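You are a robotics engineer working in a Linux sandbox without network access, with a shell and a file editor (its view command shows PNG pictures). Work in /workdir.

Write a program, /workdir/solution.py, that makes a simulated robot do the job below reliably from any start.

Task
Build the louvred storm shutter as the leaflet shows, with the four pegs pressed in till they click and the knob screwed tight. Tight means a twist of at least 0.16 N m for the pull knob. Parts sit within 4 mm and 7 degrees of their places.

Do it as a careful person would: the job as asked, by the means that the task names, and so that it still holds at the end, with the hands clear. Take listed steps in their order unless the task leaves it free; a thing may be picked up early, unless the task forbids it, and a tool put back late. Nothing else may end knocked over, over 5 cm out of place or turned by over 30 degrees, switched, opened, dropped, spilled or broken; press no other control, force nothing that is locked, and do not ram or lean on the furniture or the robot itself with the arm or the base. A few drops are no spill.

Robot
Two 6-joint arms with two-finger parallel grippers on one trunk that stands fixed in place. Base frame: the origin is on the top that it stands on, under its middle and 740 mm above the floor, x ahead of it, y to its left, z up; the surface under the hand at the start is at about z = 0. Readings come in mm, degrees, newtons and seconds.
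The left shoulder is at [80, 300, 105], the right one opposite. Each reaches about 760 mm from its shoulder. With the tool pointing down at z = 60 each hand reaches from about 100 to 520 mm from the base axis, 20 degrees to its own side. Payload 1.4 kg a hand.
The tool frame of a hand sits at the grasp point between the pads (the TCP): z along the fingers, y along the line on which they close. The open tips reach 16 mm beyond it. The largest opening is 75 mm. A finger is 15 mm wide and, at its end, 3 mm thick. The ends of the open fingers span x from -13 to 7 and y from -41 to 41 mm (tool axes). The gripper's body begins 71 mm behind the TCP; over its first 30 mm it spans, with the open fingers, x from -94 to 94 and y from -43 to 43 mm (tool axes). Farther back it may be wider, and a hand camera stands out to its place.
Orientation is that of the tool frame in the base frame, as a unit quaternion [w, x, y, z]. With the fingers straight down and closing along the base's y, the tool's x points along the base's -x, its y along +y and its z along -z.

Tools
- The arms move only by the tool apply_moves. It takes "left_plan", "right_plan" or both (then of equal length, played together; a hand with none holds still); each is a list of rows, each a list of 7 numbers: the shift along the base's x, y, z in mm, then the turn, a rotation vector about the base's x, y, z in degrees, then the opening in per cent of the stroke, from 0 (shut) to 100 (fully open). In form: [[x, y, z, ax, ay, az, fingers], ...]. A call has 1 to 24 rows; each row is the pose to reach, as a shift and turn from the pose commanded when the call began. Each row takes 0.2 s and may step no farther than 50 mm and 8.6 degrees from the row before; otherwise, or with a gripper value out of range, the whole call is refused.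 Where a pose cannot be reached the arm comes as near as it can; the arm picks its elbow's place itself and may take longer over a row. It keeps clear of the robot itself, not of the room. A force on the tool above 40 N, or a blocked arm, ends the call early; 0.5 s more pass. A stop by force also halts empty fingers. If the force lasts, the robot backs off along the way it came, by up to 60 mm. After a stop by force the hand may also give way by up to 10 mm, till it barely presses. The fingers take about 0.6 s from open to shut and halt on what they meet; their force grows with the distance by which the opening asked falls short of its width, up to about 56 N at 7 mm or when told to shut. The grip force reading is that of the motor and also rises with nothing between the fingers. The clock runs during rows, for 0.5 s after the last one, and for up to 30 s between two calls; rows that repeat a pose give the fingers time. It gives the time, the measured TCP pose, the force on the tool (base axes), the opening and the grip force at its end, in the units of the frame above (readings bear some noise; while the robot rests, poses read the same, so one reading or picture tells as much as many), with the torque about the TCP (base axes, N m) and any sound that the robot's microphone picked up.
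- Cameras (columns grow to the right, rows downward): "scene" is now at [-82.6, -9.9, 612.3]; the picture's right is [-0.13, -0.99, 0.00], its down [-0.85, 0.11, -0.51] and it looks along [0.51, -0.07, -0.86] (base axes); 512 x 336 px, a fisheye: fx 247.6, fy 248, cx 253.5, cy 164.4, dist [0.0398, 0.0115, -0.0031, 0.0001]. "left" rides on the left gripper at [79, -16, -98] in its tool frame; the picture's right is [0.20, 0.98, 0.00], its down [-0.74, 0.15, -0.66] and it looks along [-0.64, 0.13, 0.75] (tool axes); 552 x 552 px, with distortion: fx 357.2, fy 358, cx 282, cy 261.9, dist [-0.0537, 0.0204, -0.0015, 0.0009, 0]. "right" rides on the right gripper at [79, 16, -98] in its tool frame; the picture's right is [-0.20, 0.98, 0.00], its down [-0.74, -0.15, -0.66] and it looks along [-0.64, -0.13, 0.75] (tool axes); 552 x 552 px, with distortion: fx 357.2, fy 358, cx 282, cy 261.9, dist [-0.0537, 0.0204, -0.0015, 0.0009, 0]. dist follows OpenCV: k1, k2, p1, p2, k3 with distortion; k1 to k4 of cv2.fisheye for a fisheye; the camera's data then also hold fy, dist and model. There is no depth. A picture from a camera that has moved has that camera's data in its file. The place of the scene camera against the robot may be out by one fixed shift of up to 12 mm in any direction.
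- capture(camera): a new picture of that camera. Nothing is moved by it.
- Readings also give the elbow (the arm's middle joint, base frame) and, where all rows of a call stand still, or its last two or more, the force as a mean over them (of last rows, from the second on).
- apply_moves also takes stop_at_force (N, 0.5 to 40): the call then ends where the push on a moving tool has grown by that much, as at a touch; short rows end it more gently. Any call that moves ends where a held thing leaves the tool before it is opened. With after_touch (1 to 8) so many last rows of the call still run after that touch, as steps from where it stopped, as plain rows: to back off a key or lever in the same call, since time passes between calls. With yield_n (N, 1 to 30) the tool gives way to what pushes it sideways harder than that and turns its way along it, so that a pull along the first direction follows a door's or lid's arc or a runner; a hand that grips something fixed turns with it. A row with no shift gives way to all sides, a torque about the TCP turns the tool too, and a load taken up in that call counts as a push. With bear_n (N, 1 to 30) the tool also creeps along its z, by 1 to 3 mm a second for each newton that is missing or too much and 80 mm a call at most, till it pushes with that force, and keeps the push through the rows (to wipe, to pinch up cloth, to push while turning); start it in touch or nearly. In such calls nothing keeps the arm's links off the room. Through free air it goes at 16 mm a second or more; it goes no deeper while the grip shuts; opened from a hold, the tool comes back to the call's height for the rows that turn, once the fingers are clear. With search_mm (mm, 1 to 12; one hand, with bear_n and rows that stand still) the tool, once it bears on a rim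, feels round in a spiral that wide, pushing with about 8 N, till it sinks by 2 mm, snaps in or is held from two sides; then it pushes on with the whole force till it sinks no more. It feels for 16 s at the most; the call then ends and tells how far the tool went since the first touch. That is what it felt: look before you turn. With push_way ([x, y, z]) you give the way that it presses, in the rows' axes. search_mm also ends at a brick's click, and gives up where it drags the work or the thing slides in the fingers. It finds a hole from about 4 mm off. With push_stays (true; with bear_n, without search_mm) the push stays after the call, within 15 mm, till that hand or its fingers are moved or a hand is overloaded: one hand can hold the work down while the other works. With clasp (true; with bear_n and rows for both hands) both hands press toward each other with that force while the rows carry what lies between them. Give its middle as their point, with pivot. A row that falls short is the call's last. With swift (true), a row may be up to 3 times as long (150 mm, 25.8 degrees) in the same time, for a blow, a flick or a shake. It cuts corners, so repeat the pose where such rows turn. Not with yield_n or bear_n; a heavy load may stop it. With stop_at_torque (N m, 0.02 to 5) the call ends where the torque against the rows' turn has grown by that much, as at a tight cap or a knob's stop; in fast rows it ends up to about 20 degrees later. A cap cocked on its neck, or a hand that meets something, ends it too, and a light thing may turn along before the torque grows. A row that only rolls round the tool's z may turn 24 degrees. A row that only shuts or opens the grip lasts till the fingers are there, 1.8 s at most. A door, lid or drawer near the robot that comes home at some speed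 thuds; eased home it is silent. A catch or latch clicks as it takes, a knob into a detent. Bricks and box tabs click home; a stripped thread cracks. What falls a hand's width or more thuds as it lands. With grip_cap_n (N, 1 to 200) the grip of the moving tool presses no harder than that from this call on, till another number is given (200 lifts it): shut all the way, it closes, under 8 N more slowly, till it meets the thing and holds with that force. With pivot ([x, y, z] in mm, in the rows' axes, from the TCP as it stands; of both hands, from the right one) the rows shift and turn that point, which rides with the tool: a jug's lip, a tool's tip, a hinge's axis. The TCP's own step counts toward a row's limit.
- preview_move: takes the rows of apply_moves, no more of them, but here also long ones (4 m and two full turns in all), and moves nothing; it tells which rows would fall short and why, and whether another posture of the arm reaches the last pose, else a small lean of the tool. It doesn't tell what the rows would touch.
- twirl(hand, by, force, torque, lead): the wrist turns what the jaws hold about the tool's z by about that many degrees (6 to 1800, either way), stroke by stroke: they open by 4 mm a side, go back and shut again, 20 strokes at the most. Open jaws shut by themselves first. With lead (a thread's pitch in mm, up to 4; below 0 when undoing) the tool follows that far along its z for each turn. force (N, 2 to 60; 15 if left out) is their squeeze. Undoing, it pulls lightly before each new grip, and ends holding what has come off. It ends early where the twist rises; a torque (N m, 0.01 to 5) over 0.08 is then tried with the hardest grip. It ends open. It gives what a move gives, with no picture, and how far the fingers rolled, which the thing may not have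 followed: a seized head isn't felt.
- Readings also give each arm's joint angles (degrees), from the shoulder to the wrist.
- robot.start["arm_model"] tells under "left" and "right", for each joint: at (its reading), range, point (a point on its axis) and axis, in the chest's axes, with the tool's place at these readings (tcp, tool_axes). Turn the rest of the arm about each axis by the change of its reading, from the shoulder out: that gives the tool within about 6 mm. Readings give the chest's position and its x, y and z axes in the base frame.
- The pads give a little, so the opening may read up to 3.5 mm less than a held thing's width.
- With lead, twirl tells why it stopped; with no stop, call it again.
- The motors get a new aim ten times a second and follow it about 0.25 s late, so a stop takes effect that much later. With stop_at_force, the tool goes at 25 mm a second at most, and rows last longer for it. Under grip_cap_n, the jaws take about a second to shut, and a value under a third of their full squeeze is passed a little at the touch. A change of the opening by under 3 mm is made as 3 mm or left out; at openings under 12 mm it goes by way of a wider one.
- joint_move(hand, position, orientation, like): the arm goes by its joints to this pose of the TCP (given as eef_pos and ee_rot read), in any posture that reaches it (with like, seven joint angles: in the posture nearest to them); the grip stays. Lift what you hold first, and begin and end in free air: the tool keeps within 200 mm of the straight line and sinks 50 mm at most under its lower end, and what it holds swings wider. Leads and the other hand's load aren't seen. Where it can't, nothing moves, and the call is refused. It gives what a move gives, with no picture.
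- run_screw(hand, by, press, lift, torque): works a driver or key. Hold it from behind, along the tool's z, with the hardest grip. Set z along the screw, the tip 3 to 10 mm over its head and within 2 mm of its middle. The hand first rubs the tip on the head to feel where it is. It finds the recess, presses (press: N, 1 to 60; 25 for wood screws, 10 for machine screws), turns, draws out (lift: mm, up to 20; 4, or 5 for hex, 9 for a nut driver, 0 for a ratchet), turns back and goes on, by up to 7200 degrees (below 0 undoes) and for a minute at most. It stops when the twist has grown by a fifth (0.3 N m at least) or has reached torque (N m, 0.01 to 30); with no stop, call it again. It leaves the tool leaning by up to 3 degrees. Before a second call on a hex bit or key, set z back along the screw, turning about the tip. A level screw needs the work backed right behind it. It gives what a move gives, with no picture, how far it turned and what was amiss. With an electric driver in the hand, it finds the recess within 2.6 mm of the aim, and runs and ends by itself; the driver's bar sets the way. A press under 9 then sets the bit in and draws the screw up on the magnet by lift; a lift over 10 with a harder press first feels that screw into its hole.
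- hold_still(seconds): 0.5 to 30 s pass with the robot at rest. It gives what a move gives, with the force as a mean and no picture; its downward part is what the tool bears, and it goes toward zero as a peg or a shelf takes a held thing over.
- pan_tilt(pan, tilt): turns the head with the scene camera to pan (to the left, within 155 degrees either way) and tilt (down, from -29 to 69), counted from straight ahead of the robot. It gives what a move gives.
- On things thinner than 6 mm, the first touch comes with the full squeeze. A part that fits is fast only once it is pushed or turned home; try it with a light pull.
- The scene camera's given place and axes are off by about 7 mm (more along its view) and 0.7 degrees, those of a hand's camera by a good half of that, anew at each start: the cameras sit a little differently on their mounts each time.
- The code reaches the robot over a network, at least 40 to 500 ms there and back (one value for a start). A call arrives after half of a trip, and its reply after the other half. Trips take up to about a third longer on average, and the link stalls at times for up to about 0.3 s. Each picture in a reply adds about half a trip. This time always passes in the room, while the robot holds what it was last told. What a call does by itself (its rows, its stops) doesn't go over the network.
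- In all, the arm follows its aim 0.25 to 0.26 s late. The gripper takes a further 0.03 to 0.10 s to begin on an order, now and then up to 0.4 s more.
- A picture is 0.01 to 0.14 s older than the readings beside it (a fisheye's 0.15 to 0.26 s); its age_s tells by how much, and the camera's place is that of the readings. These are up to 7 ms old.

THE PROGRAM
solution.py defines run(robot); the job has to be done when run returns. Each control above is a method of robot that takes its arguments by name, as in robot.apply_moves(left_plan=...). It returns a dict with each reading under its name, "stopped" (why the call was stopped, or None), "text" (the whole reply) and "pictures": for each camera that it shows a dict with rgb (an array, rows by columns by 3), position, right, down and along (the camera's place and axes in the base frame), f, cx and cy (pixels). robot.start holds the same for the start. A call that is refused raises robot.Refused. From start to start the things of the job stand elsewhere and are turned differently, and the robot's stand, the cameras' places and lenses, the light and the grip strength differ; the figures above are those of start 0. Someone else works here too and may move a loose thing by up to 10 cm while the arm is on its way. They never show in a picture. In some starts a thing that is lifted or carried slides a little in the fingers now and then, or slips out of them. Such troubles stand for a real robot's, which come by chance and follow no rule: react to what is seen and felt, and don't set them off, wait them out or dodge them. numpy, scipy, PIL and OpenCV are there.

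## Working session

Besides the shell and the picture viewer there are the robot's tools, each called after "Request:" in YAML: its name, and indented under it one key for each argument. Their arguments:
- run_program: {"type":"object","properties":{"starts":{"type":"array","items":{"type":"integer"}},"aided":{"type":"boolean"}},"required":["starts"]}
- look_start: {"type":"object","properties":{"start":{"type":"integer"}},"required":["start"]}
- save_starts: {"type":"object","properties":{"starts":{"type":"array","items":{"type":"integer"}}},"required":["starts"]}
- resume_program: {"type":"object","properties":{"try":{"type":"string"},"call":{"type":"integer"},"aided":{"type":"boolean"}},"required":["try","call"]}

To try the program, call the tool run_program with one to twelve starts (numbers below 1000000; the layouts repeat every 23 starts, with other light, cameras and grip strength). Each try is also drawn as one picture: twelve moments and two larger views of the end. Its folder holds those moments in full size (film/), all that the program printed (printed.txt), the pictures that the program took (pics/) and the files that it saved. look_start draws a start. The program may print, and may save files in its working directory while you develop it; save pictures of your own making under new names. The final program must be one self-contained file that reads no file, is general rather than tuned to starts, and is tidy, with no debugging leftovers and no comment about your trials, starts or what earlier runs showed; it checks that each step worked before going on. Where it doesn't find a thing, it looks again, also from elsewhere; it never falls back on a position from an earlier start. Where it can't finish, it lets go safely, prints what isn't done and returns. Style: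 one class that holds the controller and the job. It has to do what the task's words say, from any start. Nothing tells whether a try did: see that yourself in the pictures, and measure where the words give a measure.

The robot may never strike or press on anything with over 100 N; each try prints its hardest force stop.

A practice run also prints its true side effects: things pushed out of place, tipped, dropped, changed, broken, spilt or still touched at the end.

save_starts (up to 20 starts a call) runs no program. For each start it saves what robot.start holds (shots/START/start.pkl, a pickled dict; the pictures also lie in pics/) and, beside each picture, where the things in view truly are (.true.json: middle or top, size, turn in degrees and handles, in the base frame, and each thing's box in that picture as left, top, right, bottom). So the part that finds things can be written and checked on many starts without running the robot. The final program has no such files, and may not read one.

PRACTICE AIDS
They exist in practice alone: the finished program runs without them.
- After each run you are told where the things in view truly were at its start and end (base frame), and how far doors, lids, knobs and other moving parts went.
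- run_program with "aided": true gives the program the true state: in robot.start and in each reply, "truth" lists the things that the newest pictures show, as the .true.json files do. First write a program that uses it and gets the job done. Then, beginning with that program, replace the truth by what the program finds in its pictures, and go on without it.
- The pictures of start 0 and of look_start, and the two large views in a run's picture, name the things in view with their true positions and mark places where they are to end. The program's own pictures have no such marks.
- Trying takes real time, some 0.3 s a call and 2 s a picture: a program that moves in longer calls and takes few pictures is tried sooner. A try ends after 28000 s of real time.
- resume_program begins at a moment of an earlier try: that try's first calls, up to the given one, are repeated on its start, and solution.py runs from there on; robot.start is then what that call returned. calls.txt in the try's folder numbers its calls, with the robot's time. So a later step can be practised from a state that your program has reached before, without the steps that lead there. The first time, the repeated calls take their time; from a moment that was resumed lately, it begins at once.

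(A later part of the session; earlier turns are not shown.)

View /workdir/v/s0.png

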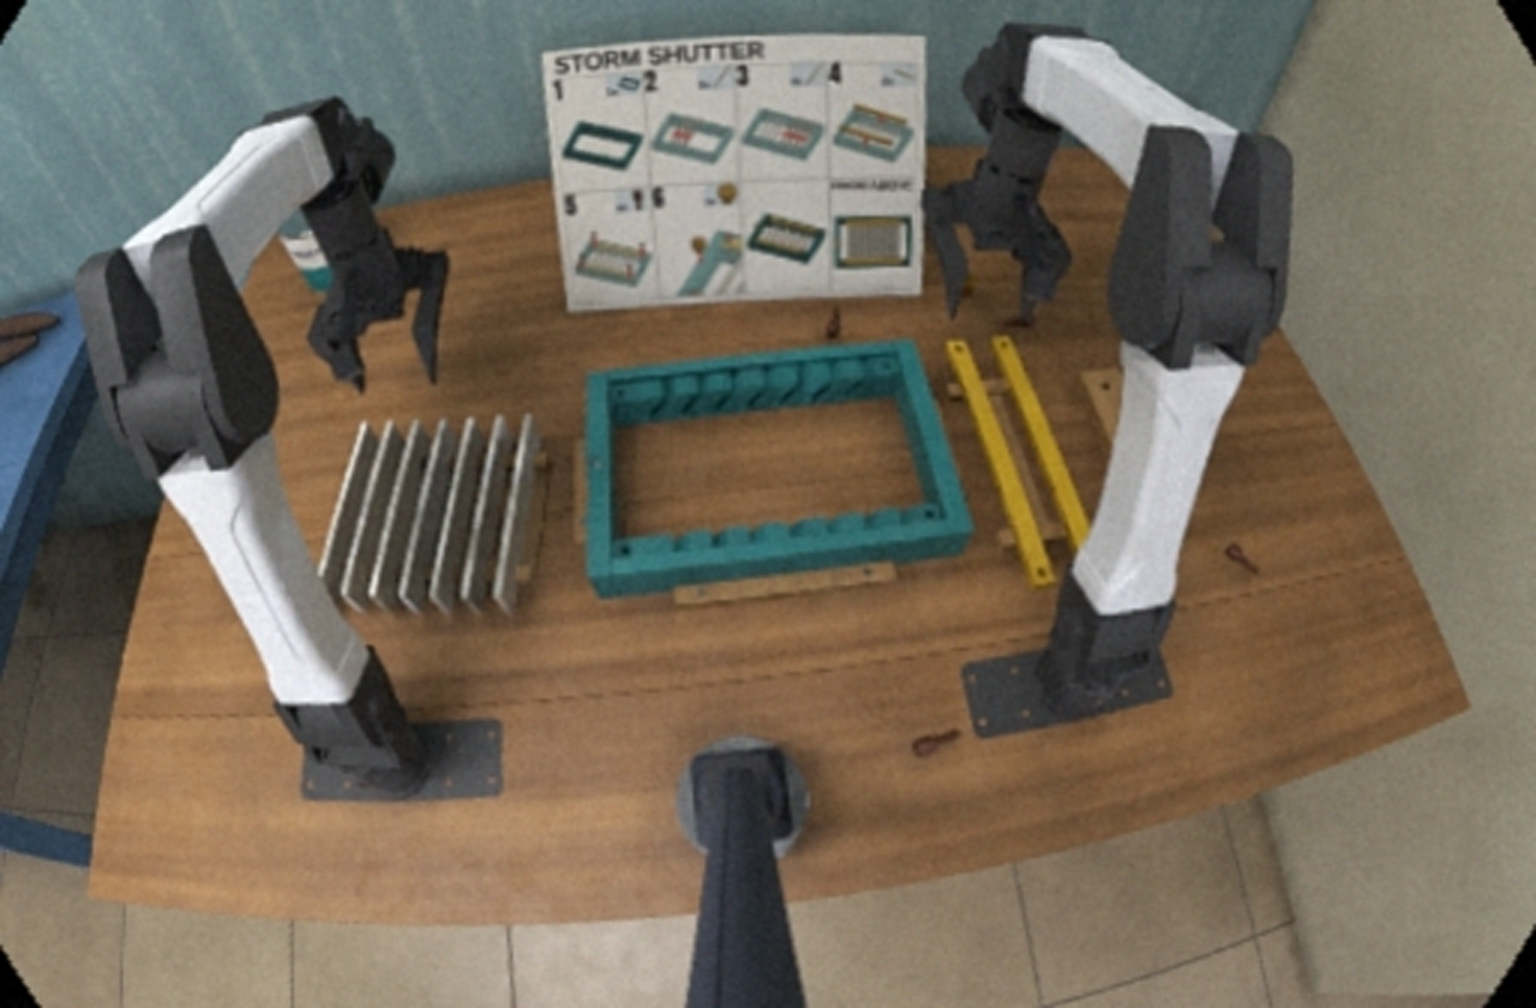

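View /workdir/v/all0.png

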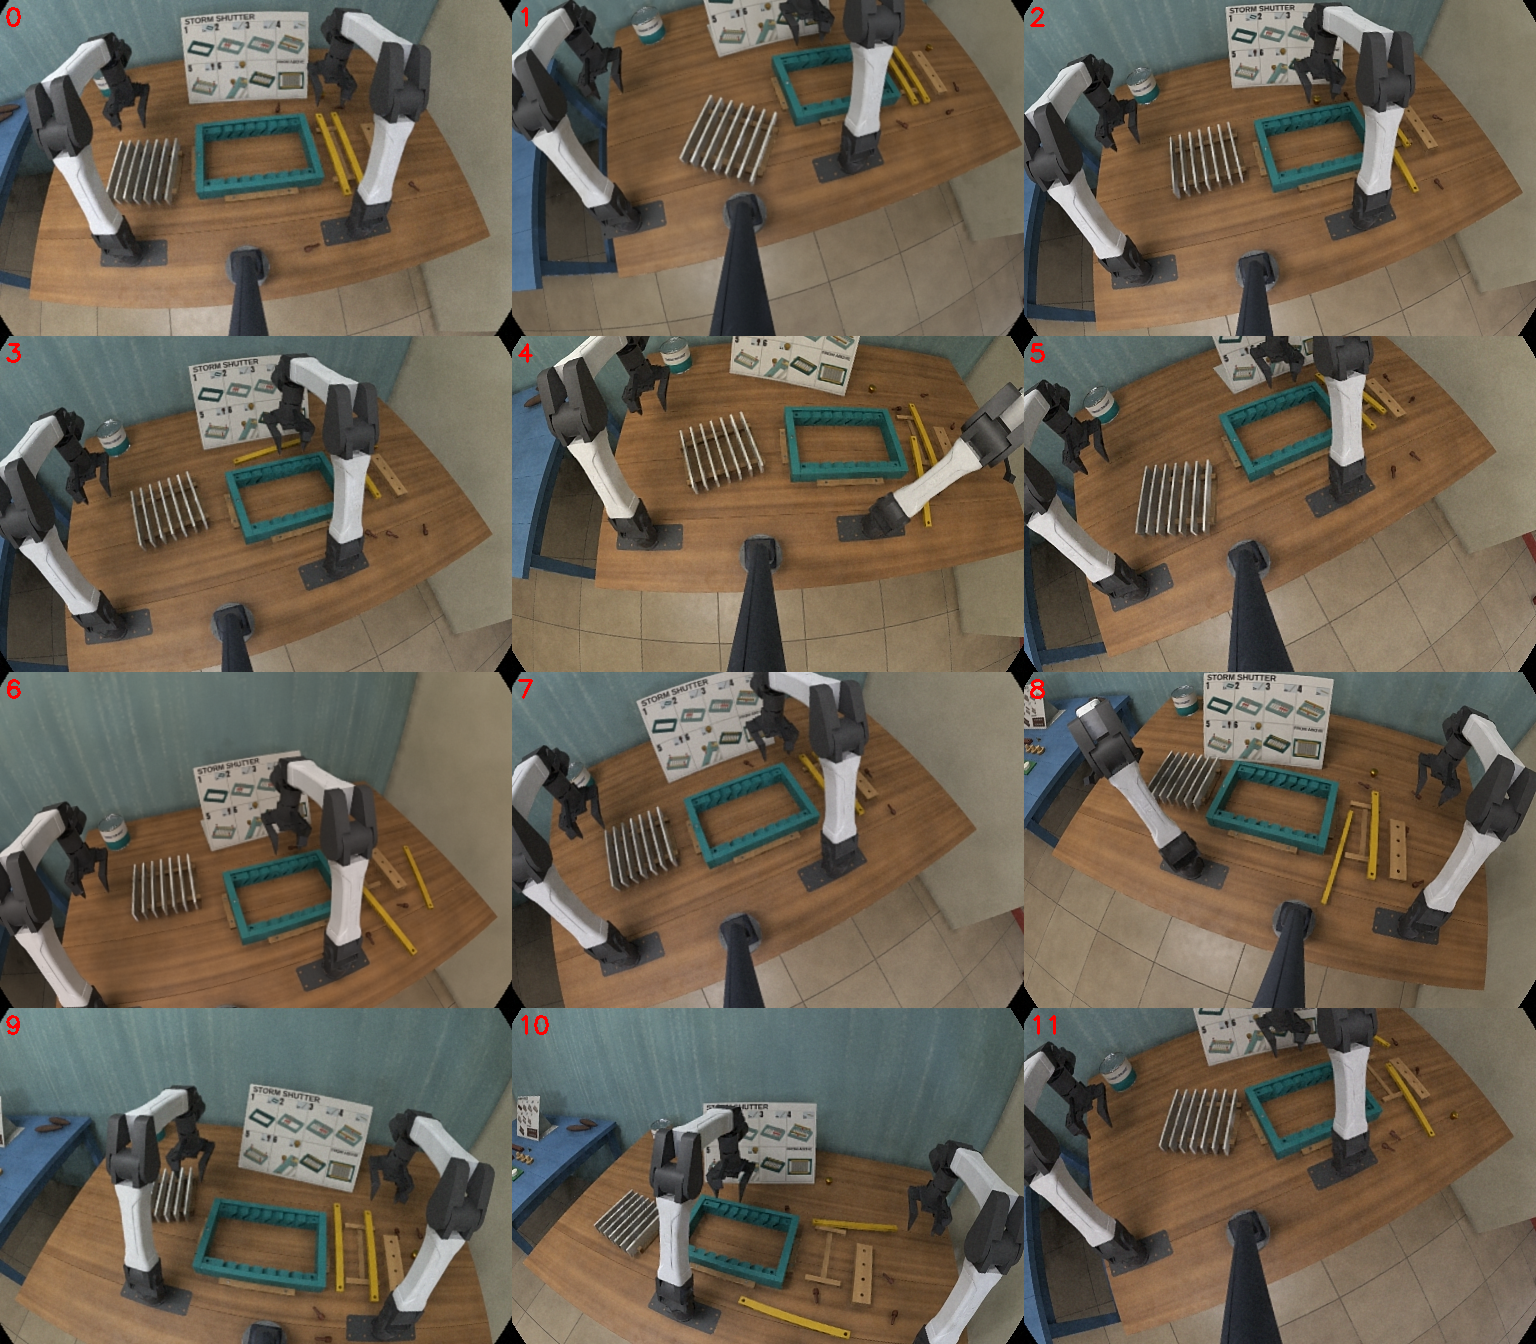

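View /workdir/v/all1.png

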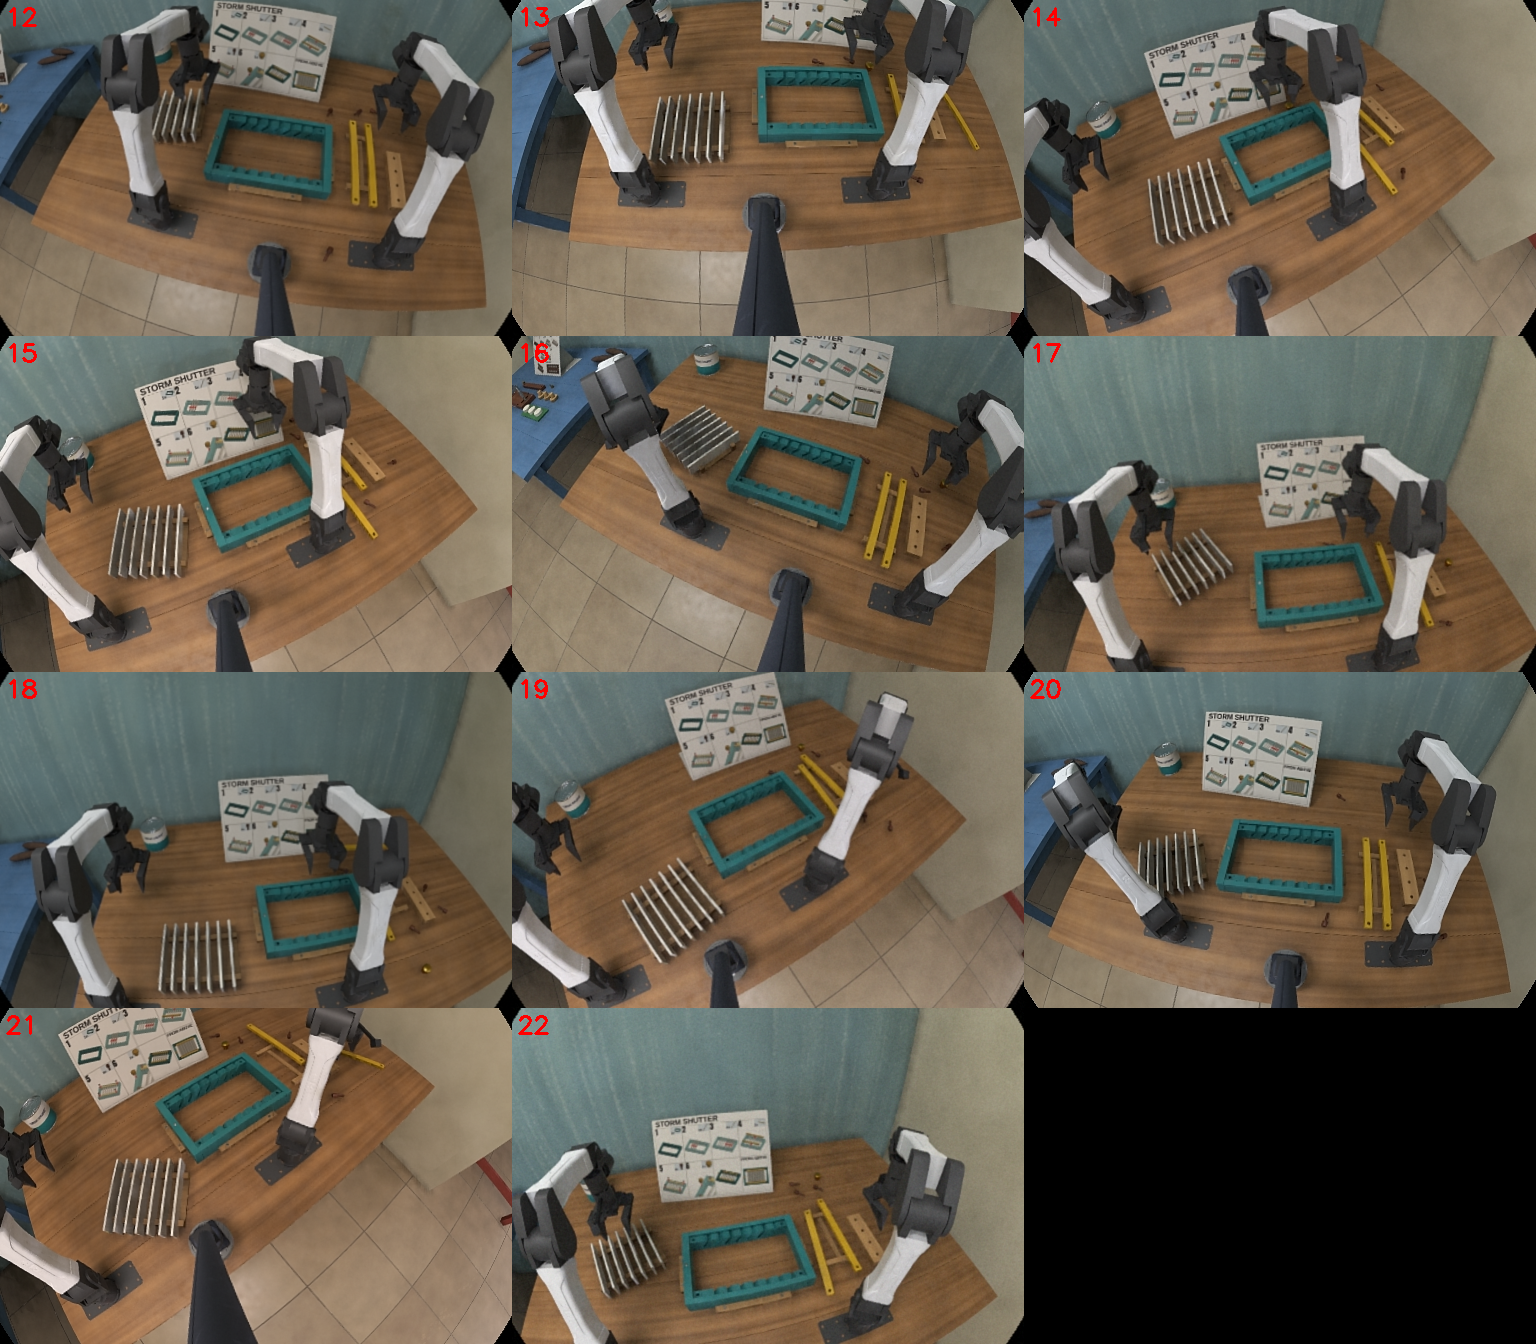

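```bash
cd /workdir; python3 -c "
import json,pickle
for s in range(23):
    t=json.load(open(f'shots/{s}/pics/000_scene.true.json'))['things']
    d=pickle.load(open(f'shots/{s}/start.pkl','rb'))
    print('---',s,d['left_eef_pos'],d['right_eef_pos'],d['head pan, tilt'],d['pictures']['scene']['position'],round(d['pictures']['scene']['f']),round(d['pictures']['left']['f']),round(d['pictures']['right']['f']))
    ns=0
    for x in t:
        if x['name']=='louvre slat':
            ns+=1
            if ns not in(1,): continue
        print('   ',x['name'],x['centre'],x['size'],x['yaw'],x['tilt'],x['foot_top_z'],{k:v for k,v in x.items() if k not in('name','centre','size','yaw','tilt','foot_top_z','box')} or '')
    print('   slats',ns)
"
```

```text
--- 0 [400.3, 292.0, 115.2] [398.4, -291.9, 122.5] [-7.3, 59.1] [-82.6  -9.9 612.3] 248 357 357
    louvre slat [305.0, 366.0, 29.0] [6.0, 197.0, 41.0] -96.0 0 [8.0, 49.0] 
    cover strip [295.0, -289.0, 20.0] [294.0, 20.0, 12.0] 1.0 0 [14.0, 26.0] 
    cover strip [296.0, -343.0, 20.0] [294.0, 20.0, 12.0] 1.0 0 [14.0, 26.0] 
    shutter peg [480.0, -382.0, 8.0] [16.0, 16.0, 41.0] 97.0 90 [0.0, 16.0] 
    shutter peg [29.0, -166.0, 8.0] [16.0, 16.0, 41.0] -167.0 90 [-2.0, 18.0] 
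    shutter peg [143.0, -530.0, 8.0] [16.0, 16.0, 41.0] 126.0 90 [-2.0, 18.0] 
    shutter peg [502.0, -162.0, 8.0] [16.0, 16.0, 41.0] 72.0 90 [-2.0, 18.0] 
    pull knob [543.0, -330.0, 14.0] [28.0, 28.0, 28.0] -124.0 0 [0.0, 28.0] 
    slat holder [295.0, 273.0, 11.0] [222.0, 140.0, 22.0] -96.0 0 [0.0, 22.0] 
    bead rest [295.0, -316.0, 7.0] [100.0, 196.0, 14.0] -89.0 0 [0.0, 14.0] 
   slats 7
--- 1 [398.8, 292.1, 114.8] [400.2, -292.2, 122.5] [-16.3, 68.8] [-99.3 -17.7 600.4] 248 357 357
    louvre slat [252.0, 67.0, 29.0] [6.0, 197.0, 41.0] -124.0 0 [8.0, 49.0] 
    cover strip [320.0, -596.0, 20.0] [294.0, 20.0, 12.0] -1.0 0 [14.0, 26.0] 
    cover strip [320.0, -650.0, 20.0] [294.0, 20.0, 12.0] -1.0 0 [14.0, 26.0] 
    shutter peg [126.0, -512.0, 8.0] [16.0, 16.0, 41.0] 44.0 90 [0.0, 16.0] 
    shutter peg [126.0, -740.0, 8.0] [16.0, 16.0, 41.0] -171.0 90 [-2.0, 18.0] 
    shutter peg [673.0, -615.0, 8.0] [16.0, 16.0, 41.0] -38.0 90 [-2.0, 18.0] 
    shutter peg [217.0, -848.0, 8.0] [16.0, 16.0, 41.0] -97.0 90 [-2.0, 18.0] 
    pull knob [407.0, -836.0, 14.0] [28.0, 28.0, 28.0] -120.0 0 [0.0, 28.0] 
    shutter frame [313.0, -360.0, 30.0] [340.0, 230.0, 59.0] -90.0 0 [0.0, 59.0] 
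    leaflet [631.0, -238.0, 133.0] [420.0, 193.0, 265.0] -85.0 0 [0.0, 265.0] 
   slats 7
--- 2 [399.3, 292.9, 115.4] [400.3, -292.7, 122.6] [-15.8, 58.1] [-83.6 -21.6 613.7] 248 357 357
    louvre slat [342.0, 171.0, 29.0] [6.0, 197.0, 41.0] -89.0 0 [8.0, 49.0] 
    cover strip [225.0, -487.0, 19.0] [294.0, 20.0, 12.0] 4.0 5 [0.0, 37.0] 
    cover strip [372.0, -541.0, 20.0] [294.0, 20.0, 12.0] 3.0 0 [14.0, 26.0] 
    shutter peg [318.0, -773.0, 8.0] [16.0, 16.0, 41.0] 139.0 90 [-2.0, 18.0] 
    shutter peg [494.0, -449.0, 8.0] [16.0, 16.0, 41.0] 87.0 90 [-2.0, 18.0] 
    shutter peg [75.0, -593.0, 8.0] [16.0, 16.0, 41.0] -169.0 90 [0.0, 16.0] 
    pull knob [494.0, -327.0, 14.0] [28.0, 28.0, 28.0] 3.0 0 [0.0, 28.0] 
    shutter frame [313.0, -260.0, 30.0] [340.0, 230.0, 59.0] -90.0 0 [0.0, 59.0] 
    slat holder [344.0, 78.0, 11.0] [222.0, 140.0, 22.0] -89.0 0 [0.0, 22.0] 
    bead rest [338.0, -535.0, 7.0] [100.0, 196.0, 14.0] -90.0 0 [0.0, 14.0] 
   slats 7
--- 3 [399.8, 292.7, 115.3] [399.4, -292.7, 122.4] [-17.4, 55.5] [-80.7 -24.8 617.4] 248 357 357
    louvre slat [350.0, 198.0, 29.0] [6.0, 197.0, 41.0] -84.0 0 [8.0, 49.0] 
    cover strip [520.0, -281.0, 6.0] [294.0, 20.0, 12.0] -82.0 0 [0.0, 12.0] 
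    cover strip [361.0, -545.0, 20.0] [294.0, 20.0, 12.0] -1.0 0 [14.0, 26.0] 
    shutter peg [84.0, -520.0, 8.0] [16.0, 16.0, 41.0] 175.0 90 [0.0, 16.0] 
    shutter peg [110.0, -451.0, 8.0] [16.0, 16.0, 41.0] -53.0 90 [-2.0, 18.0] 
    shutter peg [58.0, -653.0, 8.0] [16.0, 16.0, 41.0] -26.0 90 [0.0, 16.0] 
    shutter frame [313.0, -260.0, 30.0] [340.0, 230.0, 59.0] -90.0 0 [0.0, 59.0] 
    slat holder [360.0, 105.0, 11.0] [222.0, 140.0, 22.0] -84.0 0 [0.0, 22.0] 
    bead rest [361.0, -518.0, 7.0] [100.0, 196.0, 14.0] -91.0 0 [0.0, 14.0] 
    leaflet [687.0, -260.0, 133.0] [420.0, 193.0, 265.0] -91.0 0 [0.0, 265.0] 
   slats 7
--- 4 [399.6, 292.4, 116.1] [188.6, -630.4, 116.1] [-3.6, 68.8] [-96.9  -3.9 600.4] 248 357 357
    louvre slat [269.0, 191.0, 29.0] [6.0, 197.0, 41.0] -74.0 0 [8.0, 49.0] 
    cover strip [188.0, -491.0, 16.0] [294.0, 20.0, 12.0] -5.0 4 [0.0, 33.0] 
    cover strip [338.0, -562.0, 20.0] [294.0, 20.0, 12.0] 0.0 0 [14.0, 26.0] 
    shutter peg [412.0, -743.0, 8.0] [16.0, 16.0, 41.0] -43.0 90 [0.0, 16.0] 
    shutter peg [558.0, -669.0, 8.0] [16.0, 16.0, 41.0] 18.0 90 [-2.0, 18.0] 
    shutter peg [470.0, -500.0, 8.0] [16.0, 16.0, 41.0] -168.0 90 [-2.0, 18.0] 
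    shutter peg [154.0, -558.0, 8.0] [16.0, 16.0, 41.0] 150.0 90 [0.0, 16.0] 
    pull knob [555.0, -426.0, 14.0] [28.0, 28.0, 28.0] -77.0 0 [0.0, 28.0] 
    peg block [293.0, -645.0, 11.0] [50.0, 190.0, 22.0] -90.0 0 [0.0, 22.0] 
    bead rest [338.0, -535.0, 7.0] [100.0, 196.0, 14.0] -90.0 0 [0.0, 14.0] 
   slats 7
--- 5 [400.0, 292.5, 115.3] [399.5, -292.8, 122.4] [-26.9, 67.8] [-102.1  -29.3  601.5] 248 357 357
    louvre slat [273.0, 200.0, 29.0] [6.0, 197.0, 41.0] -113.0 0 [8.0, 49.0] 
    cover strip [339.0, -494.0, 20.0] [294.0, 20.0, 12.0] -173.0 0 [14.0, 26.0] 
    cover strip [376.0, -564.0, 20.0] [294.0, 20.0, 12.0] 11.0 0 [14.0, 26.0] 
    shutter peg [383.0, -742.0, 8.0] [16.0, 16.0, 41.0] 171.0 90 [0.0, 16.0] 
    shutter peg [42.0, -477.0, 8.0] [16.0, 16.0, 41.0] -128.0 90 [-2.0, 18.0] 
    shutter peg [54.0, -586.0, 8.0] [16.0, 16.0, 41.0] -74.0 90 [-2.0, 18.0] 
    shutter frame [313.0, -260.0, 30.0] [340.0, 230.0, 59.0] -90.0 0 [0.0, 59.0] 
    leaflet [654.0, -377.0, 133.0] [420.0, 193.0, 265.0] -84.0 0 [0.0, 265.0] 
    slat holder [237.0, 114.0, 11.0] [222.0, 140.0, 22.0] -113.0 0 [0.0, 22.0] 
    bead rest [371.0, -537.0, 7.0] [100.0, 196.0, 14.0] -79.0 0 [0.0, 14.0] 
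   slats 7
--- 6 [399.0, 292.7, 115.9] [399.6, -292.4, 122.5] [-17.1, 42.5] [-66.2 -28.9 638.1] 248 357 357
    louvre slat [442.0, 194.0, 29.0] [6.0, 197.0, 41.0] -90.0 0 [8.0, 49.0] 
    cover strip [224.0, -760.0, 6.0] [294.0, 20.0, 12.0] -22.0 0 [0.0, 12.0] 
    cover strip [134.0, -517.0, 14.0] [294.0, 20.0, 12.0] -171.0 3 [0.0, 28.0] 
    shutter peg [143.0, -607.0, 8.0] [16.0, 16.0, 41.0] 151.0 90 [-2.0, 18.0] 
    shutter peg [91.0, -436.0, 8.0] [16.0, 16.0, 41.0] -93.0 90 [-2.0, 18.0] 
    shutter peg [500.0, -369.0, 8.0] [16.0, 16.0, 41.0] -94.0 90 [0.0, 16.0] 
    pull knob [642.0, -637.0, 14.0] [28.0, 28.0, 28.0] 15.0 0 [0.0, 28.0] 
    shutter frame [313.0, -260.0, 30.0] [340.0, 230.0, 59.0] -90.0 0 [0.0, 59.0] 
    slat holder [442.0, 101.0, 11.0] [222.0, 140.0, 22.0] -90.0 0 [0.0, 22.0] 
    bead rest [338.0, -535.0, 7.0] [100.0, 196.0, 14.0] -90.0 0 [0.0, 14.0] 
   slats 7
--- 7 [398.8, 291.6, 118.7] [400.4, -292.6, 123.9] [-25.6, 61.3] [-92.4 -32.3 609.4] 248 357 357
    louvre slat [340.0, 280.0, 29.0] [6.0, 197.0, 41.0] -90.0 0 [8.0, 49.0] 
    cover strip [310.0, -417.0, 20.0] [294.0, 20.0, 12.0] -2.0 0 [14.0, 26.0] 
    cover strip [308.0, -471.0, 20.0] [294.0, 20.0, 12.0] -2.0 0 [14.0, 26.0] 
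    shutter peg [136.0, -584.0, 8.0] [16.0, 16.0, 41.0] -94.0 90 [-2.0, 18.0] 
    shutter peg [509.0, -240.0, 8.0] [16.0, 16.0, 41.0] -63.0 90 [-2.0, 18.0] 
    shutter peg [549.0, -534.0, 8.0] [16.0, 16.0, 41.0] 166.0 90 [-2.0, 18.0] 
    pull knob [431.0, -534.0, 14.0] [28.0, 28.0, 28.0] -7.0 0 [0.0, 28.0] 
    slat holder [340.0, 187.0, 11.0] [222.0, 140.0, 22.0] -90.0 0 [0.0, 22.0] 
    shutter frame [313.0, -160.0, 30.0] [340.0, 230.0, 59.0] -90.0 0 [0.0, 59.0] 
    bead rest [309.0, -444.0, 7.0] [100.0, 196.0, 14.0] -92.0 0 [0.0, 14.0] 
   slats 7
--- 8 [202.6, 621.7, 108.9] [399.5, -292.9, 122.9] [17.0, 61.6] [-88.8  21.8 609. ] 248 357 357
    louvre slat [324.0, 557.0, 29.0] [6.0, 197.0, 41.0] -88.0 0 [8.0, 49.0] 
    cover strip [210.0, -72.0, 10.0] [294.0, 20.0, 12.0] -5.0 90 [0.0, 20.0] 
    cover strip [306.0, -161.0, 20.0] [294.0, 20.0, 12.0] 3.0 0 [14.0, 26.0] 
    shutter peg [508.0, -308.0, 8.0] [16.0, 16.0, 41.0] -34.0 90 [-2.0, 18.0] 
    shutter peg [340.0, -269.0, 8.0] [16.0, 16.0, 41.0] -99.0 90 [-2.0, 18.0] 
    shutter peg [186.0, -317.0, 8.0] [16.0, 16.0, 41.0] -145.0 90 [-2.0, 18.0] 
    shutter peg [484.0, -115.0, 8.0] [16.0, 16.0, 41.0] 77.0 90 [0.0, 16.0] 
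    pull knob [545.0, -146.0, 14.0] [28.0, 28.0, 28.0] -29.0 0 [0.0, 28.0] 
    peg block [271.0, -239.0, 11.0] [50.0, 190.0, 22.0] -86.0 0 [0.0, 22.0] 
    slat holder [328.0, 464.0, 11.0] [222.0, 140.0, 22.0] -88.0 0 [0.0, 22.0] 
   slats 7
--- 9 [398.9, 291.6, 105.5] [398.4, -293.3, 122.9] [10.7, 45.3] [-66.4  17.7 633.3] 248 357 357
    louvre slat [358.0, 457.0, 29.0] [6.0, 197.0, 41.0] -76.0 0 [8.0, 49.0] 
    cover strip [301.0, -178.0, 6.0] [294.0, 20.0, 12.0] -180.0 0 [0.0, 12.0] 
    cover strip [275.0, -274.0, 20.0] [294.0, 20.0, 12.0] -1.0 0 [14.0, 26.0] 
    shutter peg [91.0, -124.0, 8.0] [16.0, 16.0, 41.0] 42.0 90 [0.0, 16.0] 
    shutter peg [26.0, -140.0, 8.0] [16.0, 16.0, 41.0] -179.0 90 [-2.0, 18.0] 
    shutter peg [365.0, -467.0, 8.0] [16.0, 16.0, 41.0] -78.0 90 [-1.0, 17.0] 
    shutter peg [354.0, -382.0, 8.0] [16.0, 16.0, 41.0] -178.0 90 [0.0, 16.0] 
    pull knob [279.0, -428.0, 14.0] [28.0, 28.0, 28.0] -142.0 0 [0.0, 28.0] 
    slat holder [373.0, 396.0, 11.0] [222.0, 140.0, 22.0] -76.0 0 [0.0, 22.0] 
    bead rest [275.0, -247.0, 7.0] [100.0, 196.0, 14.0] -91.0 0 [0.0, 14.0] 
    peg block [243.0, -345.0, 11.0] [50.0, 190.0, 22.0] -90.0 0 [0.0, 22.0] 
   slats 6
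--- 10 [398.1, 292.1, 105.7] [400.6, -293.0, 122.3] [16.4, 41.1] [-64.7  28.1 640.3] 248 357 357
    louvre slat [270.0, 699.0, 29.0] [6.0, 197.0, 41.0] -100.0 0 [8.0, 49.0] 
    cover strip [124.0, 20.0, 6.0] [294.0, 20.0, 12.0] 85.0 0 [0.0, 12.0] 
    cover strip [462.0, -118.0, 14.0] [294.0, 20.0, 12.0] -81.0 14 [0.0, 28.0] 
    shutter peg [293.0, -225.0, 8.0] [16.0, 16.0, 41.0] 139.0 90 [-2.0, 18.0] 
    shutter peg [175.0, -244.0, 8.0] [16.0, 16.0, 41.0] -105.0 90 [-2.0, 18.0] 
    shutter peg [200.0, -25.0, 8.0] [16.0, 16.0, 41.0] -167.0 90 [0.0, 16.0] 
    shutter peg [474.0, 116.0, 8.0] [16.0, 16.0, 41.0] -156.0 90 [0.0, 16.0] 
    pull knob [655.0, -6.0, 14.0] [28.0, 28.0, 28.0] 124.0 0 [0.0, 28.0] 
    shutter frame [313.0, 240.0, 30.0] [340.0, 230.0, 59.0] -90.0 0 [0.0, 59.0] 
    peg block [293.0, -145.0, 11.0] [50.0, 190.0, 22.0] -90.0 0 [0.0, 22.0] 
   slats 7
--- 11 [398.9, 290.9, 117.3] [400.9, -292.7, 122.6] [-24.8, 68.8] [-102.6  -26.5  600.4] 248 357 357
    louvre slat [390.0, 93.0, 29.0] [6.0, 197.0, 41.0] -119.0 0 [8.0, 49.0] 
    cover strip [168.0, -630.0, 18.0] [294.0, 20.0, 12.0] 176.0 5 [0.0, 36.0] 
    cover strip [552.0, -689.0, 6.0] [294.0, 20.0, 12.0] -159.0 0 [0.0, 12.0] 
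    shutter peg [265.0, -767.0, 8.0] [16.0, 16.0, 41.0] 89.0 90 [0.0, 16.0] 
    shutter peg [50.0, -449.0, 8.0] [16.0, 16.0, 41.0] -56.0 90 [-2.0, 18.0] 
    shutter peg [74.0, -495.0, 8.0] [16.0, 16.0, 41.0] -159.0 90 [0.0, 16.0] 
    shutter peg [432.0, -788.0, 8.0] [16.0, 16.0, 41.0] -12.0 90 [0.0, 16.0] 
    pull knob [50.0, -763.0, 14.0] [28.0, 28.0, 28.0] -23.0 0 [0.0, 28.0] 
    shutter frame [263.0, -310.0, 30.0] [340.0, 230.0, 59.0] -90.0 0 [0.0, 59.0] 
    leaflet [643.0, -294.0, 133.0] [420.0, 193.0, 265.0] -97.0 0 [0.0, 265.0] 
   slats 7
--- 12 [399.3, 291.8, 109.8] [399.0, -292.6, 122.3] [10.3, 59.4] [-83.6  13.8 611.9] 248 357 357
    louvre slat [376.0, 482.0, 29.0] [6.0, 197.0, 41.0] -79.0 0 [8.0, 49.0] 
    cover strip [338.0, -208.0, 20.0] [294.0, 20.0, 12.0] 0.0 0 [14.0, 26.0] 
    cover strip [338.0, -262.0, 20.0] [294.0, 20.0, 12.0] 0.0 0 [14.0, 26.0] 
    shutter peg [565.0, -306.0, 8.0] [16.0, 16.0, 41.0] -106.0 90 [0.0, 16.0] 
    shutter peg [545.0, -237.0, 8.0] [16.0, 16.0, 41.0] 46.0 90 [-2.0, 18.0] 
    shutter peg [519.0, -131.0, 8.0] [16.0, 16.0, 41.0] 69.0 90 [-2.0, 18.0] 
    shutter peg [48.0, -143.0, 8.0] [16.0, 16.0, 41.0] -112.0 90 [-2.0, 18.0] 
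    pull knob [350.0, -469.0, 14.0] [28.0, 28.0, 28.0] 147.0 0 [0.0, 28.0] 
    slat holder [394.0, 390.0, 11.0] [222.0, 140.0, 22.0] -79.0 0 [0.0, 22.0] 
    bead rest [338.0, -235.0, 7.0] [100.0, 196.0, 14.0] -90.0 0 [0.0, 14.0] 
   slats 7
--- 13 [398.5, 292.0, 115.2] [398.6, -292.6, 122.2] [-2.1, 68.8] [-96.8  -2.3 600.4] 248 357 357
    louvre slat [237.0, 293.0, 29.0] [6.0, 197.0, 41.0] -89.0 0 [8.0, 49.0] 
    cover strip [291.0, -418.0, 20.0] [294.0, 20.0, 12.0] -4.0 0 [14.0, 26.0] 
    cover strip [310.0, -675.0, 6.0] [294.0, 20.0, 12.0] 17.0 0 [0.0, 12.0] 
    shutter peg [80.0, -427.0, 8.0] [16.0, 16.0, 41.0] 153.0 90 [-2.0, 18.0] 
    shutter peg [489.0, -188.0, 8.0] [16.0, 16.0, 41.0] -23.0 90 [-2.0, 18.0] 
    shutter peg [506.0, -298.0, 8.0] [16.0, 16.0, 41.0] 54.0 90 [0.0, 16.0] 
    pull knob [473.0, -363.0, 14.0] [28.0, 28.0, 28.0] -109.0 0 [0.0, 28.0] 
    shutter frame [313.0, -160.0, 30.0] [340.0, 230.0, 59.0] -90.0 0 [0.0, 59.0] 
    slat holder [239.0, 200.0, 11.0] [222.0, 140.0, 22.0] -89.0 0 [0.0, 22.0] 
    bead rest [289.0, -445.0, 7.0] [100.0, 196.0, 14.0] -94.0 0 [0.0, 14.0] 
   slats 7
--- 14 [397.7, 291.3, 115.0] [400.0, -291.5, 122.0] [-27.2, 56.7] [-87.7 -37.2 615.6] 248 357 357
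    louvre slat [285.0, 158.0, 29.0] [6.0, 197.0, 41.0] -96.0 0 [8.0, 49.0] 
    cover strip [179.0, -477.0, 6.0] [294.0, 20.0, 12.0] 178.0 0 [0.0, 12.0] 
    cover strip [317.0, -570.0, 20.0] [294.0, 20.0, 12.0] 3.0 0 [14.0, 26.0] 
    shutter peg [71.0, -542.0, 8.0] [16.0, 16.0, 41.0] 134.0 90 [0.0, 16.0] 
    pull knob [474.0, -361.0, 14.0] [28.0, 28.0, 28.0] -65.0 0 [0.0, 28.0] 
    shutter frame [313.0, -260.0, 30.0] [340.0, 230.0, 59.0] -90.0 0 [0.0, 59.0] 
    leaflet [623.0, -169.0, 133.0] [420.0, 193.0, 265.0] -93.0 0 [0.0, 265.0] 
    slat holder [276.0, 65.0, 11.0] [222.0, 140.0, 22.0] -96.0 0 [0.0, 22.0] 
    bead rest [315.0, -543.0, 7.0] [100.0, 196.0, 14.0] -87.0 0 [0.0, 14.0] 
    paint tin [738.0, 290.0, 53.0] [104.0, 104.0, 105.0] -80.0 0 [0.0, 105.0] 
   slats 7
--- 15 [398.8, 292.1, 115.2] [399.6, -292.4, 122.4] [-24.1, 58.6] [-88.1 -32.1 613. ] 248 357 357
    louvre slat [284.0, 224.0, 29.0] [6.0, 197.0, 41.0] -110.0 0 [8.0, 49.0] 
    cover strip [143.0, -438.0, 17.0] [294.0, 20.0, 12.0] 4.0 4 [0.0, 33.0] 
    cover strip [288.0, -512.0, 20.0] [294.0, 20.0, 12.0] 0.0 0 [14.0, 26.0] 
    shutter peg [93.0, -503.0, 8.0] [16.0, 16.0, 41.0] -123.0 90 [0.0, 16.0] 
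    shutter peg [523.0, -481.0, 8.0] [16.0, 16.0, 41.0] 16.0 90 [-2.0, 18.0] 
    shutter peg [191.0, -700.0, 8.0] [16.0, 16.0, 41.0] 175.0 90 [-2.0, 18.0] 
    shutter peg [439.0, -434.0, 8.0] [16.0, 16.0, 41.0] 29.0 90 [0.0, 16.0] 
    leaflet [538.0, -179.0, 133.0] [420.0, 193.0, 265.0] -91.0 0 [0.0, 265.0] 
    shutter frame [263.0, -210.0, 30.0] [340.0, 230.0, 59.0] -90.0 0 [0.0, 59.0] 
    slat holder [252.0, 137.0, 11.0] [222.0, 140.0, 22.0] -110.0 0 [0.0, 22.0] 
   slats 7
--- 16 [177.1, 527.6, 116.8] [399.2, -292.1, 124.3] [22.4, 61.6] [-91.3  28.3 608.9] 248 357 357
    louvre slat [369.0, 521.0, 29.0] [6.0, 197.0, 41.0] -114.0 0 [8.0, 49.0] 
    cover strip [286.0, -169.0, 20.0] [294.0, 20.0, 12.0] -3.0 0 [14.0, 26.0] 
    cover strip [283.0, -223.0, 20.0] [294.0, 20.0, 12.0] -3.0 0 [14.0, 26.0] 
    shutter peg [261.0, -411.0, 8.0] [16.0, 16.0, 41.0] 129.0 90 [0.0, 16.0] 
    shutter peg [495.0, -276.0, 8.0] [16.0, 16.0, 41.0] -51.0 90 [-2.0, 18.0] 
    shutter peg [432.0, -320.0, 8.0] [16.0, 16.0, 41.0] -15.0 89 [0.0, 16.0] 
    shutter peg [468.0, -95.0, 8.0] [16.0, 16.0, 41.0] 154.0 90 [-2.0, 18.0] 
    pull knob [487.0, -390.0, 14.0] [28.0, 28.0, 28.0] 19.0 0 [0.0, 28.0] 
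    peg block [293.0, -295.0, 11.0] [50.0, 190.0, 22.0] -90.0 0 [0.0, 22.0] 
    bead rest [285.0, -196.0, 7.0] [100.0, 196.0, 14.0] -93.0 0 [0.0, 14.0] 
   slats 7
--- 17 [398.2, 292.1, 115.2] [399.8, -293.0, 122.3] [-6.2, 38.9] [-59.2 -11.  644.2] 248 357 357
    louvre slat [354.0, 288.0, 29.0] [6.0, 197.0, 41.0] -54.0 0 [8.0, 49.0] 
    cover strip [294.0, -398.0, 20.0] [294.0, 20.0, 12.0] -5.0 0 [14.0, 26.0] 
    cover strip [259.0, -468.0, 20.0] [294.0, 20.0, 12.0] 177.0 0 [14.0, 26.0] 
    shutter peg [112.0, -525.0, 8.0] [16.0, 16.0, 41.0] 63.0 90 [0.0, 16.0] 
    shutter peg [444.0, -478.0, 8.0] [16.0, 16.0, 41.0] -174.0 90 [-2.0, 18.0] 
    shutter peg [476.0, -556.0, 8.0] [16.0, 16.0, 41.0] -41.0 90 [-2.0, 18.0] 
    shutter peg [467.0, -242.0, 8.0] [16.0, 16.0, 41.0] -28.0 90 [-2.0, 18.0] 
    pull knob [312.0, -655.0, 14.0] [28.0, 28.0, 28.0] 90.0 0 [0.0, 28.0] 
    slat holder [408.0, 212.0, 11.0] [222.0, 140.0, 22.0] -54.0 0 [0.0, 22.0] 
    shutter frame [313.0, -160.0, 30.0] [340.0, 230.0, 59.0] -90.0 0 [0.0, 59.0] 
   slats 7
--- 18 [399.7, 292.1, 115.2] [399.3, -293.5, 123.0] [-7.1, 39.5] [-59.8 -12.5 643.3] 248 357 357
    louvre slat [215.0, 189.0, 29.0] [6.0, 197.0, 41.0] -90.0 0 [8.0, 49.0] 
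    cover strip [320.0, -477.0, 14.0] [294.0, 20.0, 12.0] 179.0 3 [0.0, 28.0] 
    cover strip [590.0, -597.0, 6.0] [294.0, 20.0, 12.0] 84.0 0 [0.0, 12.0] 
    shutter peg [184.0, -574.0, 8.0] [16.0, 16.0, 41.0] 123.0 90 [-2.0, 18.0] 
    shutter peg [331.0, -720.0, 8.0] [16.0, 16.0, 41.0] -140.0 90 [-2.0, 18.0] 
    shutter peg [227.0, -736.0, 8.0] [16.0, 16.0, 41.0] 34.0 90 [0.0, 16.0] 
    shutter peg [484.0, -425.0, 8.0] [16.0, 16.0, 41.0] 58.0 90 [0.0, 16.0] 
    pull knob [51.0, -536.0, 14.0] [28.0, 28.0, 28.0] 81.0 0 [0.0, 28.0] 
    shutter frame [313.0, -260.0, 30.0] [340.0, 230.0, 59.0] -90.0 0 [0.0, 59.0] 
    bead rest [360.0, -536.0, 7.0] [100.0, 196.0, 14.0] -85.0 0 [0.0, 14.0] 
   slats 7
--- 19 [398.7, 293.3, 109.7] [186.2, -626.9, 116.2] [-31.4, 57.6] [-91.5 -41.7 614.4] 248 357 357
    louvre slat [159.0, 156.0, 29.0] [6.0, 197.0, 41.0] -78.0 0 [8.0, 49.0] 
    cover strip [297.0, -502.0, 20.0] [294.0, 20.0, 12.0] 173.0 0 [14.0, 26.0] 
    cover strip [338.0, -562.0, 20.0] [294.0, 20.0, 12.0] 0.0 0 [14.0, 26.0] 
    shutter peg [81.0, -633.0, 8.0] [16.0, 16.0, 41.0] -47.0 90 [0.0, 16.0] 
    shutter peg [150.0, -575.0, 8.0] [16.0, 16.0, 41.0] -136.0 90 [-2.0, 18.0] 
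    shutter peg [484.0, -629.0, 8.0] [16.0, 16.0, 41.0] -73.0 90 [-2.0, 18.0] 
    shutter peg [468.0, -424.0, 8.0] [16.0, 16.0, 41.0] -47.0 90 [-2.0, 18.0] 
    pull knob [538.0, -596.0, 14.0] [28.0, 28.0, 28.0] -79.0 0 [0.0, 28.0] 
    peg block [293.0, -645.0, 11.0] [50.0, 190.0, 22.0] -90.0 0 [0.0, 22.0] 
    bead rest [338.0, -535.0, 7.0] [100.0, 196.0, 14.0] -90.0 0 [0.0, 14.0] 
   slats 7
--- 20 [243.9, 603.6, 101.6] [399.6, -292.8, 126.3] [6.9, 52.9] [-74.2  10.3 621.2] 248 357 357
    louvre slat [209.0, 464.0, 29.0] [6.0, 197.0, 41.0] -67.0 0 [8.0, 49.0] 
    cover strip [271.0, -211.0, 20.0] [294.0, 20.0, 12.0] -3.0 0 [14.0, 26.0] 
    cover strip [269.0, -265.0, 20.0] [294.0, 20.0, 12.0] -3.0 0 [14.0, 26.0] 
    shutter peg [274.0, -417.0, 8.0] [16.0, 16.0, 41.0] -62.0 90 [-2.0, 18.0] 
    shutter peg [145.0, -93.0, 8.0] [16.0, 16.0, 41.0] -105.0 90 [-2.0, 18.0] 
    shutter peg [103.0, -433.0, 8.0] [16.0, 16.0, 41.0] -162.0 90 [-2.0, 18.0] 
    peg block [293.0, -345.0, 11.0] [50.0, 190.0, 22.0] -90.0 0 [0.0, 22.0] 
    bead rest [270.0, -238.0, 7.0] [100.0, 196.0, 14.0] -93.0 0 [0.0, 14.0] 
    slat holder [245.0, 378.0, 11.0] [222.0, 140.0, 22.0] -67.0 0 [0.0, 22.0] 
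    shutter frame [313.0, 40.0, 30.0] [340.0, 230.0, 59.0] -90.0 0 [0.0, 59.0] 
   slats 7
--- 21 [398.7, 292.8, 115.8] [188.3, -630.0, 116.0] [-39.6, 66.9] [-109.   -42.2  602.5] 248 357 357
    louvre slat [256.0, 147.0, 29.0] [6.0, 197.0, 41.0] -129.0 0 [8.0, 49.0] 
    cover strip [433.0, -571.0, 20.0] [294.0, 20.0, 12.0] -179.0 0 [14.0, 26.0] 
    cover strip [236.0, -772.0, 6.0] [294.0, 20.0, 12.0] -151.0 0 [0.0, 12.0] 
    shutter peg [119.0, -571.0, 8.0] [16.0, 16.0, 41.0] -125.0 90 [0.0, 16.0] 
    shutter peg [446.0, -665.0, 8.0] [16.0, 16.0, 41.0] -137.0 90 [-2.0, 18.0] 
    pull knob [538.0, -427.0, 14.0] [28.0, 28.0, 28.0] -160.0 0 [0.0, 28.0] 
    peg block [293.0, -645.0, 11.0] [50.0, 190.0, 22.0] -90.0 0 [0.0, 22.0] 
    bead rest [338.0, -535.0, 7.0] [100.0, 196.0, 14.0] -89.0 0 [0.0, 14.0] 
    slat holder [198.0, 75.0, 11.0] [222.0, 140.0, 22.0] -129.0 0 [0.0, 22.0] 
    paint tin [738.0, 290.0, 53.0] [104.0, 104.0, 105.0] -80.0 0 [0.0, 105.0] 
   slats 7
--- 22 [400.9, 292.2, 114.9] [252.1, -479.0, 122.2] [-14.2, 39.3] [-62.1 -24.7 643.5] 248 357 357
    louvre slat [347.0, 382.0, 29.0] [6.0, 197.0, 41.0] -65.0 0 [8.0, 49.0] 
    cover strip [298.0, -281.0, 18.0] [294.0, 20.0, 12.0] 173.0 28 [0.0, 36.0] 
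    cover strip [338.0, -362.0, 20.0] [294.0, 20.0, 12.0] 0.0 0 [14.0, 26.0] 
    shutter peg [424.0, -569.0, 8.0] [16.0, 16.0, 41.0] -175.0 90 [-2.0, 18.0] 
    shutter peg [555.0, -390.0, 8.0] [16.0, 16.0, 41.0] -141.0 90 [0.0, 16.0] 
    pull knob [614.0, -411.0, 14.0] [28.0, 28.0, 28.0] -43.0 0 [0.0, 28.0] 
    slat holder [386.0, 297.0, 11.0] [222.0, 140.0, 22.0] -65.0 0 [0.0, 22.0] 
    peg block [293.0, -445.0, 11.0] [50.0, 190.0, 22.0] -90.0 0 [0.0, 22.0] 
    bead rest [338.0, -335.0, 7.0] [100.0, 196.0, 14.0] -90.0 0 [0.0, 14.0] 
    shutter frame [313.0, -60.0, 30.0] [340.0, 230.0, 59.0] -90.0 0 [0.0, 59.0] 
   slats 7
```

Request:
look_start:
  start: 10

```text
t: 0.0
left_eef_pos: [398.1, 292.1, 105.7]
left_ee_rot: [-0.003, -0.003, 1.0, -0.009]
left_wrist_force: [0.2, 0.3, 0.3]
left_torque: [-0.01, -0.02, 0.05]
left_width: 74.9
left_finger_force: 0.0
left_joint angles: [0.7, 24.8, 0.0, 78.7, 76.7, 89.0, 1.1]
left_elbow: [190.9, 298.0, 344.9]
right_eef_pos: [400.6, -293.0, 122.3]
right_ee_rot: [-0.002, 0.0, 1.0, 0.01]
right_wrist_force: [-0.4, 0.0, 0.7]
right_torque: [0.01, -0.02, -0.01]
right_width: 74.9
right_finger_force: 0.1
right_joint angles: [0.6, 25.6, 0.0, 73.9, 80.8, 88.9, 0.6]
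right_elbow: [194.0, -299.1, 343.1]
chest position: [0.0, 0.0, 104.9]
chest axes: [[1.0, 0.0, 0.0], [0.0, 1.0, 0.0], [0.0, 0.0, 1.0]]
head pan, tilt: [16.4, 41.1]
pictures: runs/003_start10/pics/000_scene.png, runs/003_start10/pics/000_right.png, runs/003_start10/pics/000_left.png
```

View /workdir/runs/003_start10/pics/000_scene.png

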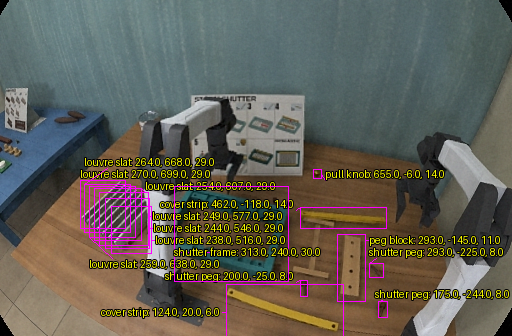

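View /workdir/runs/003_start10/pics/000_left.png

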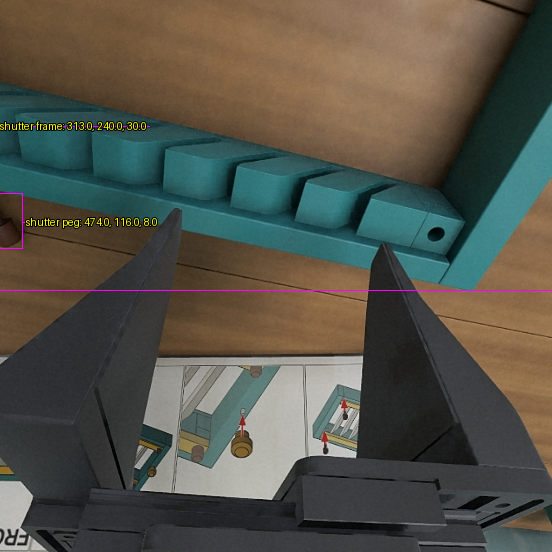

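```bash
cd /workdir; python3 -c "
import pickle, numpy as np, cv2
ims=[]
for s in [1,2,5,10,11,15]:
    d=pickle.load(open(f'shots/{s}/start.pkl','rb'))
    im=d['pictures']['right' if s!=10 else 'left']['rgb'][::-1,::-1,::-1].copy()
    cv2.putText(im,str(s),(5,25),0,0.8,(0,0,255),2)
    ims.append(im)
cv2.imwrite('v/a.png',np.vstack([np.hstack(ims[:3]),np.hstack(ims[3:])]))
"; ls runs
```

```text
003_start10
```

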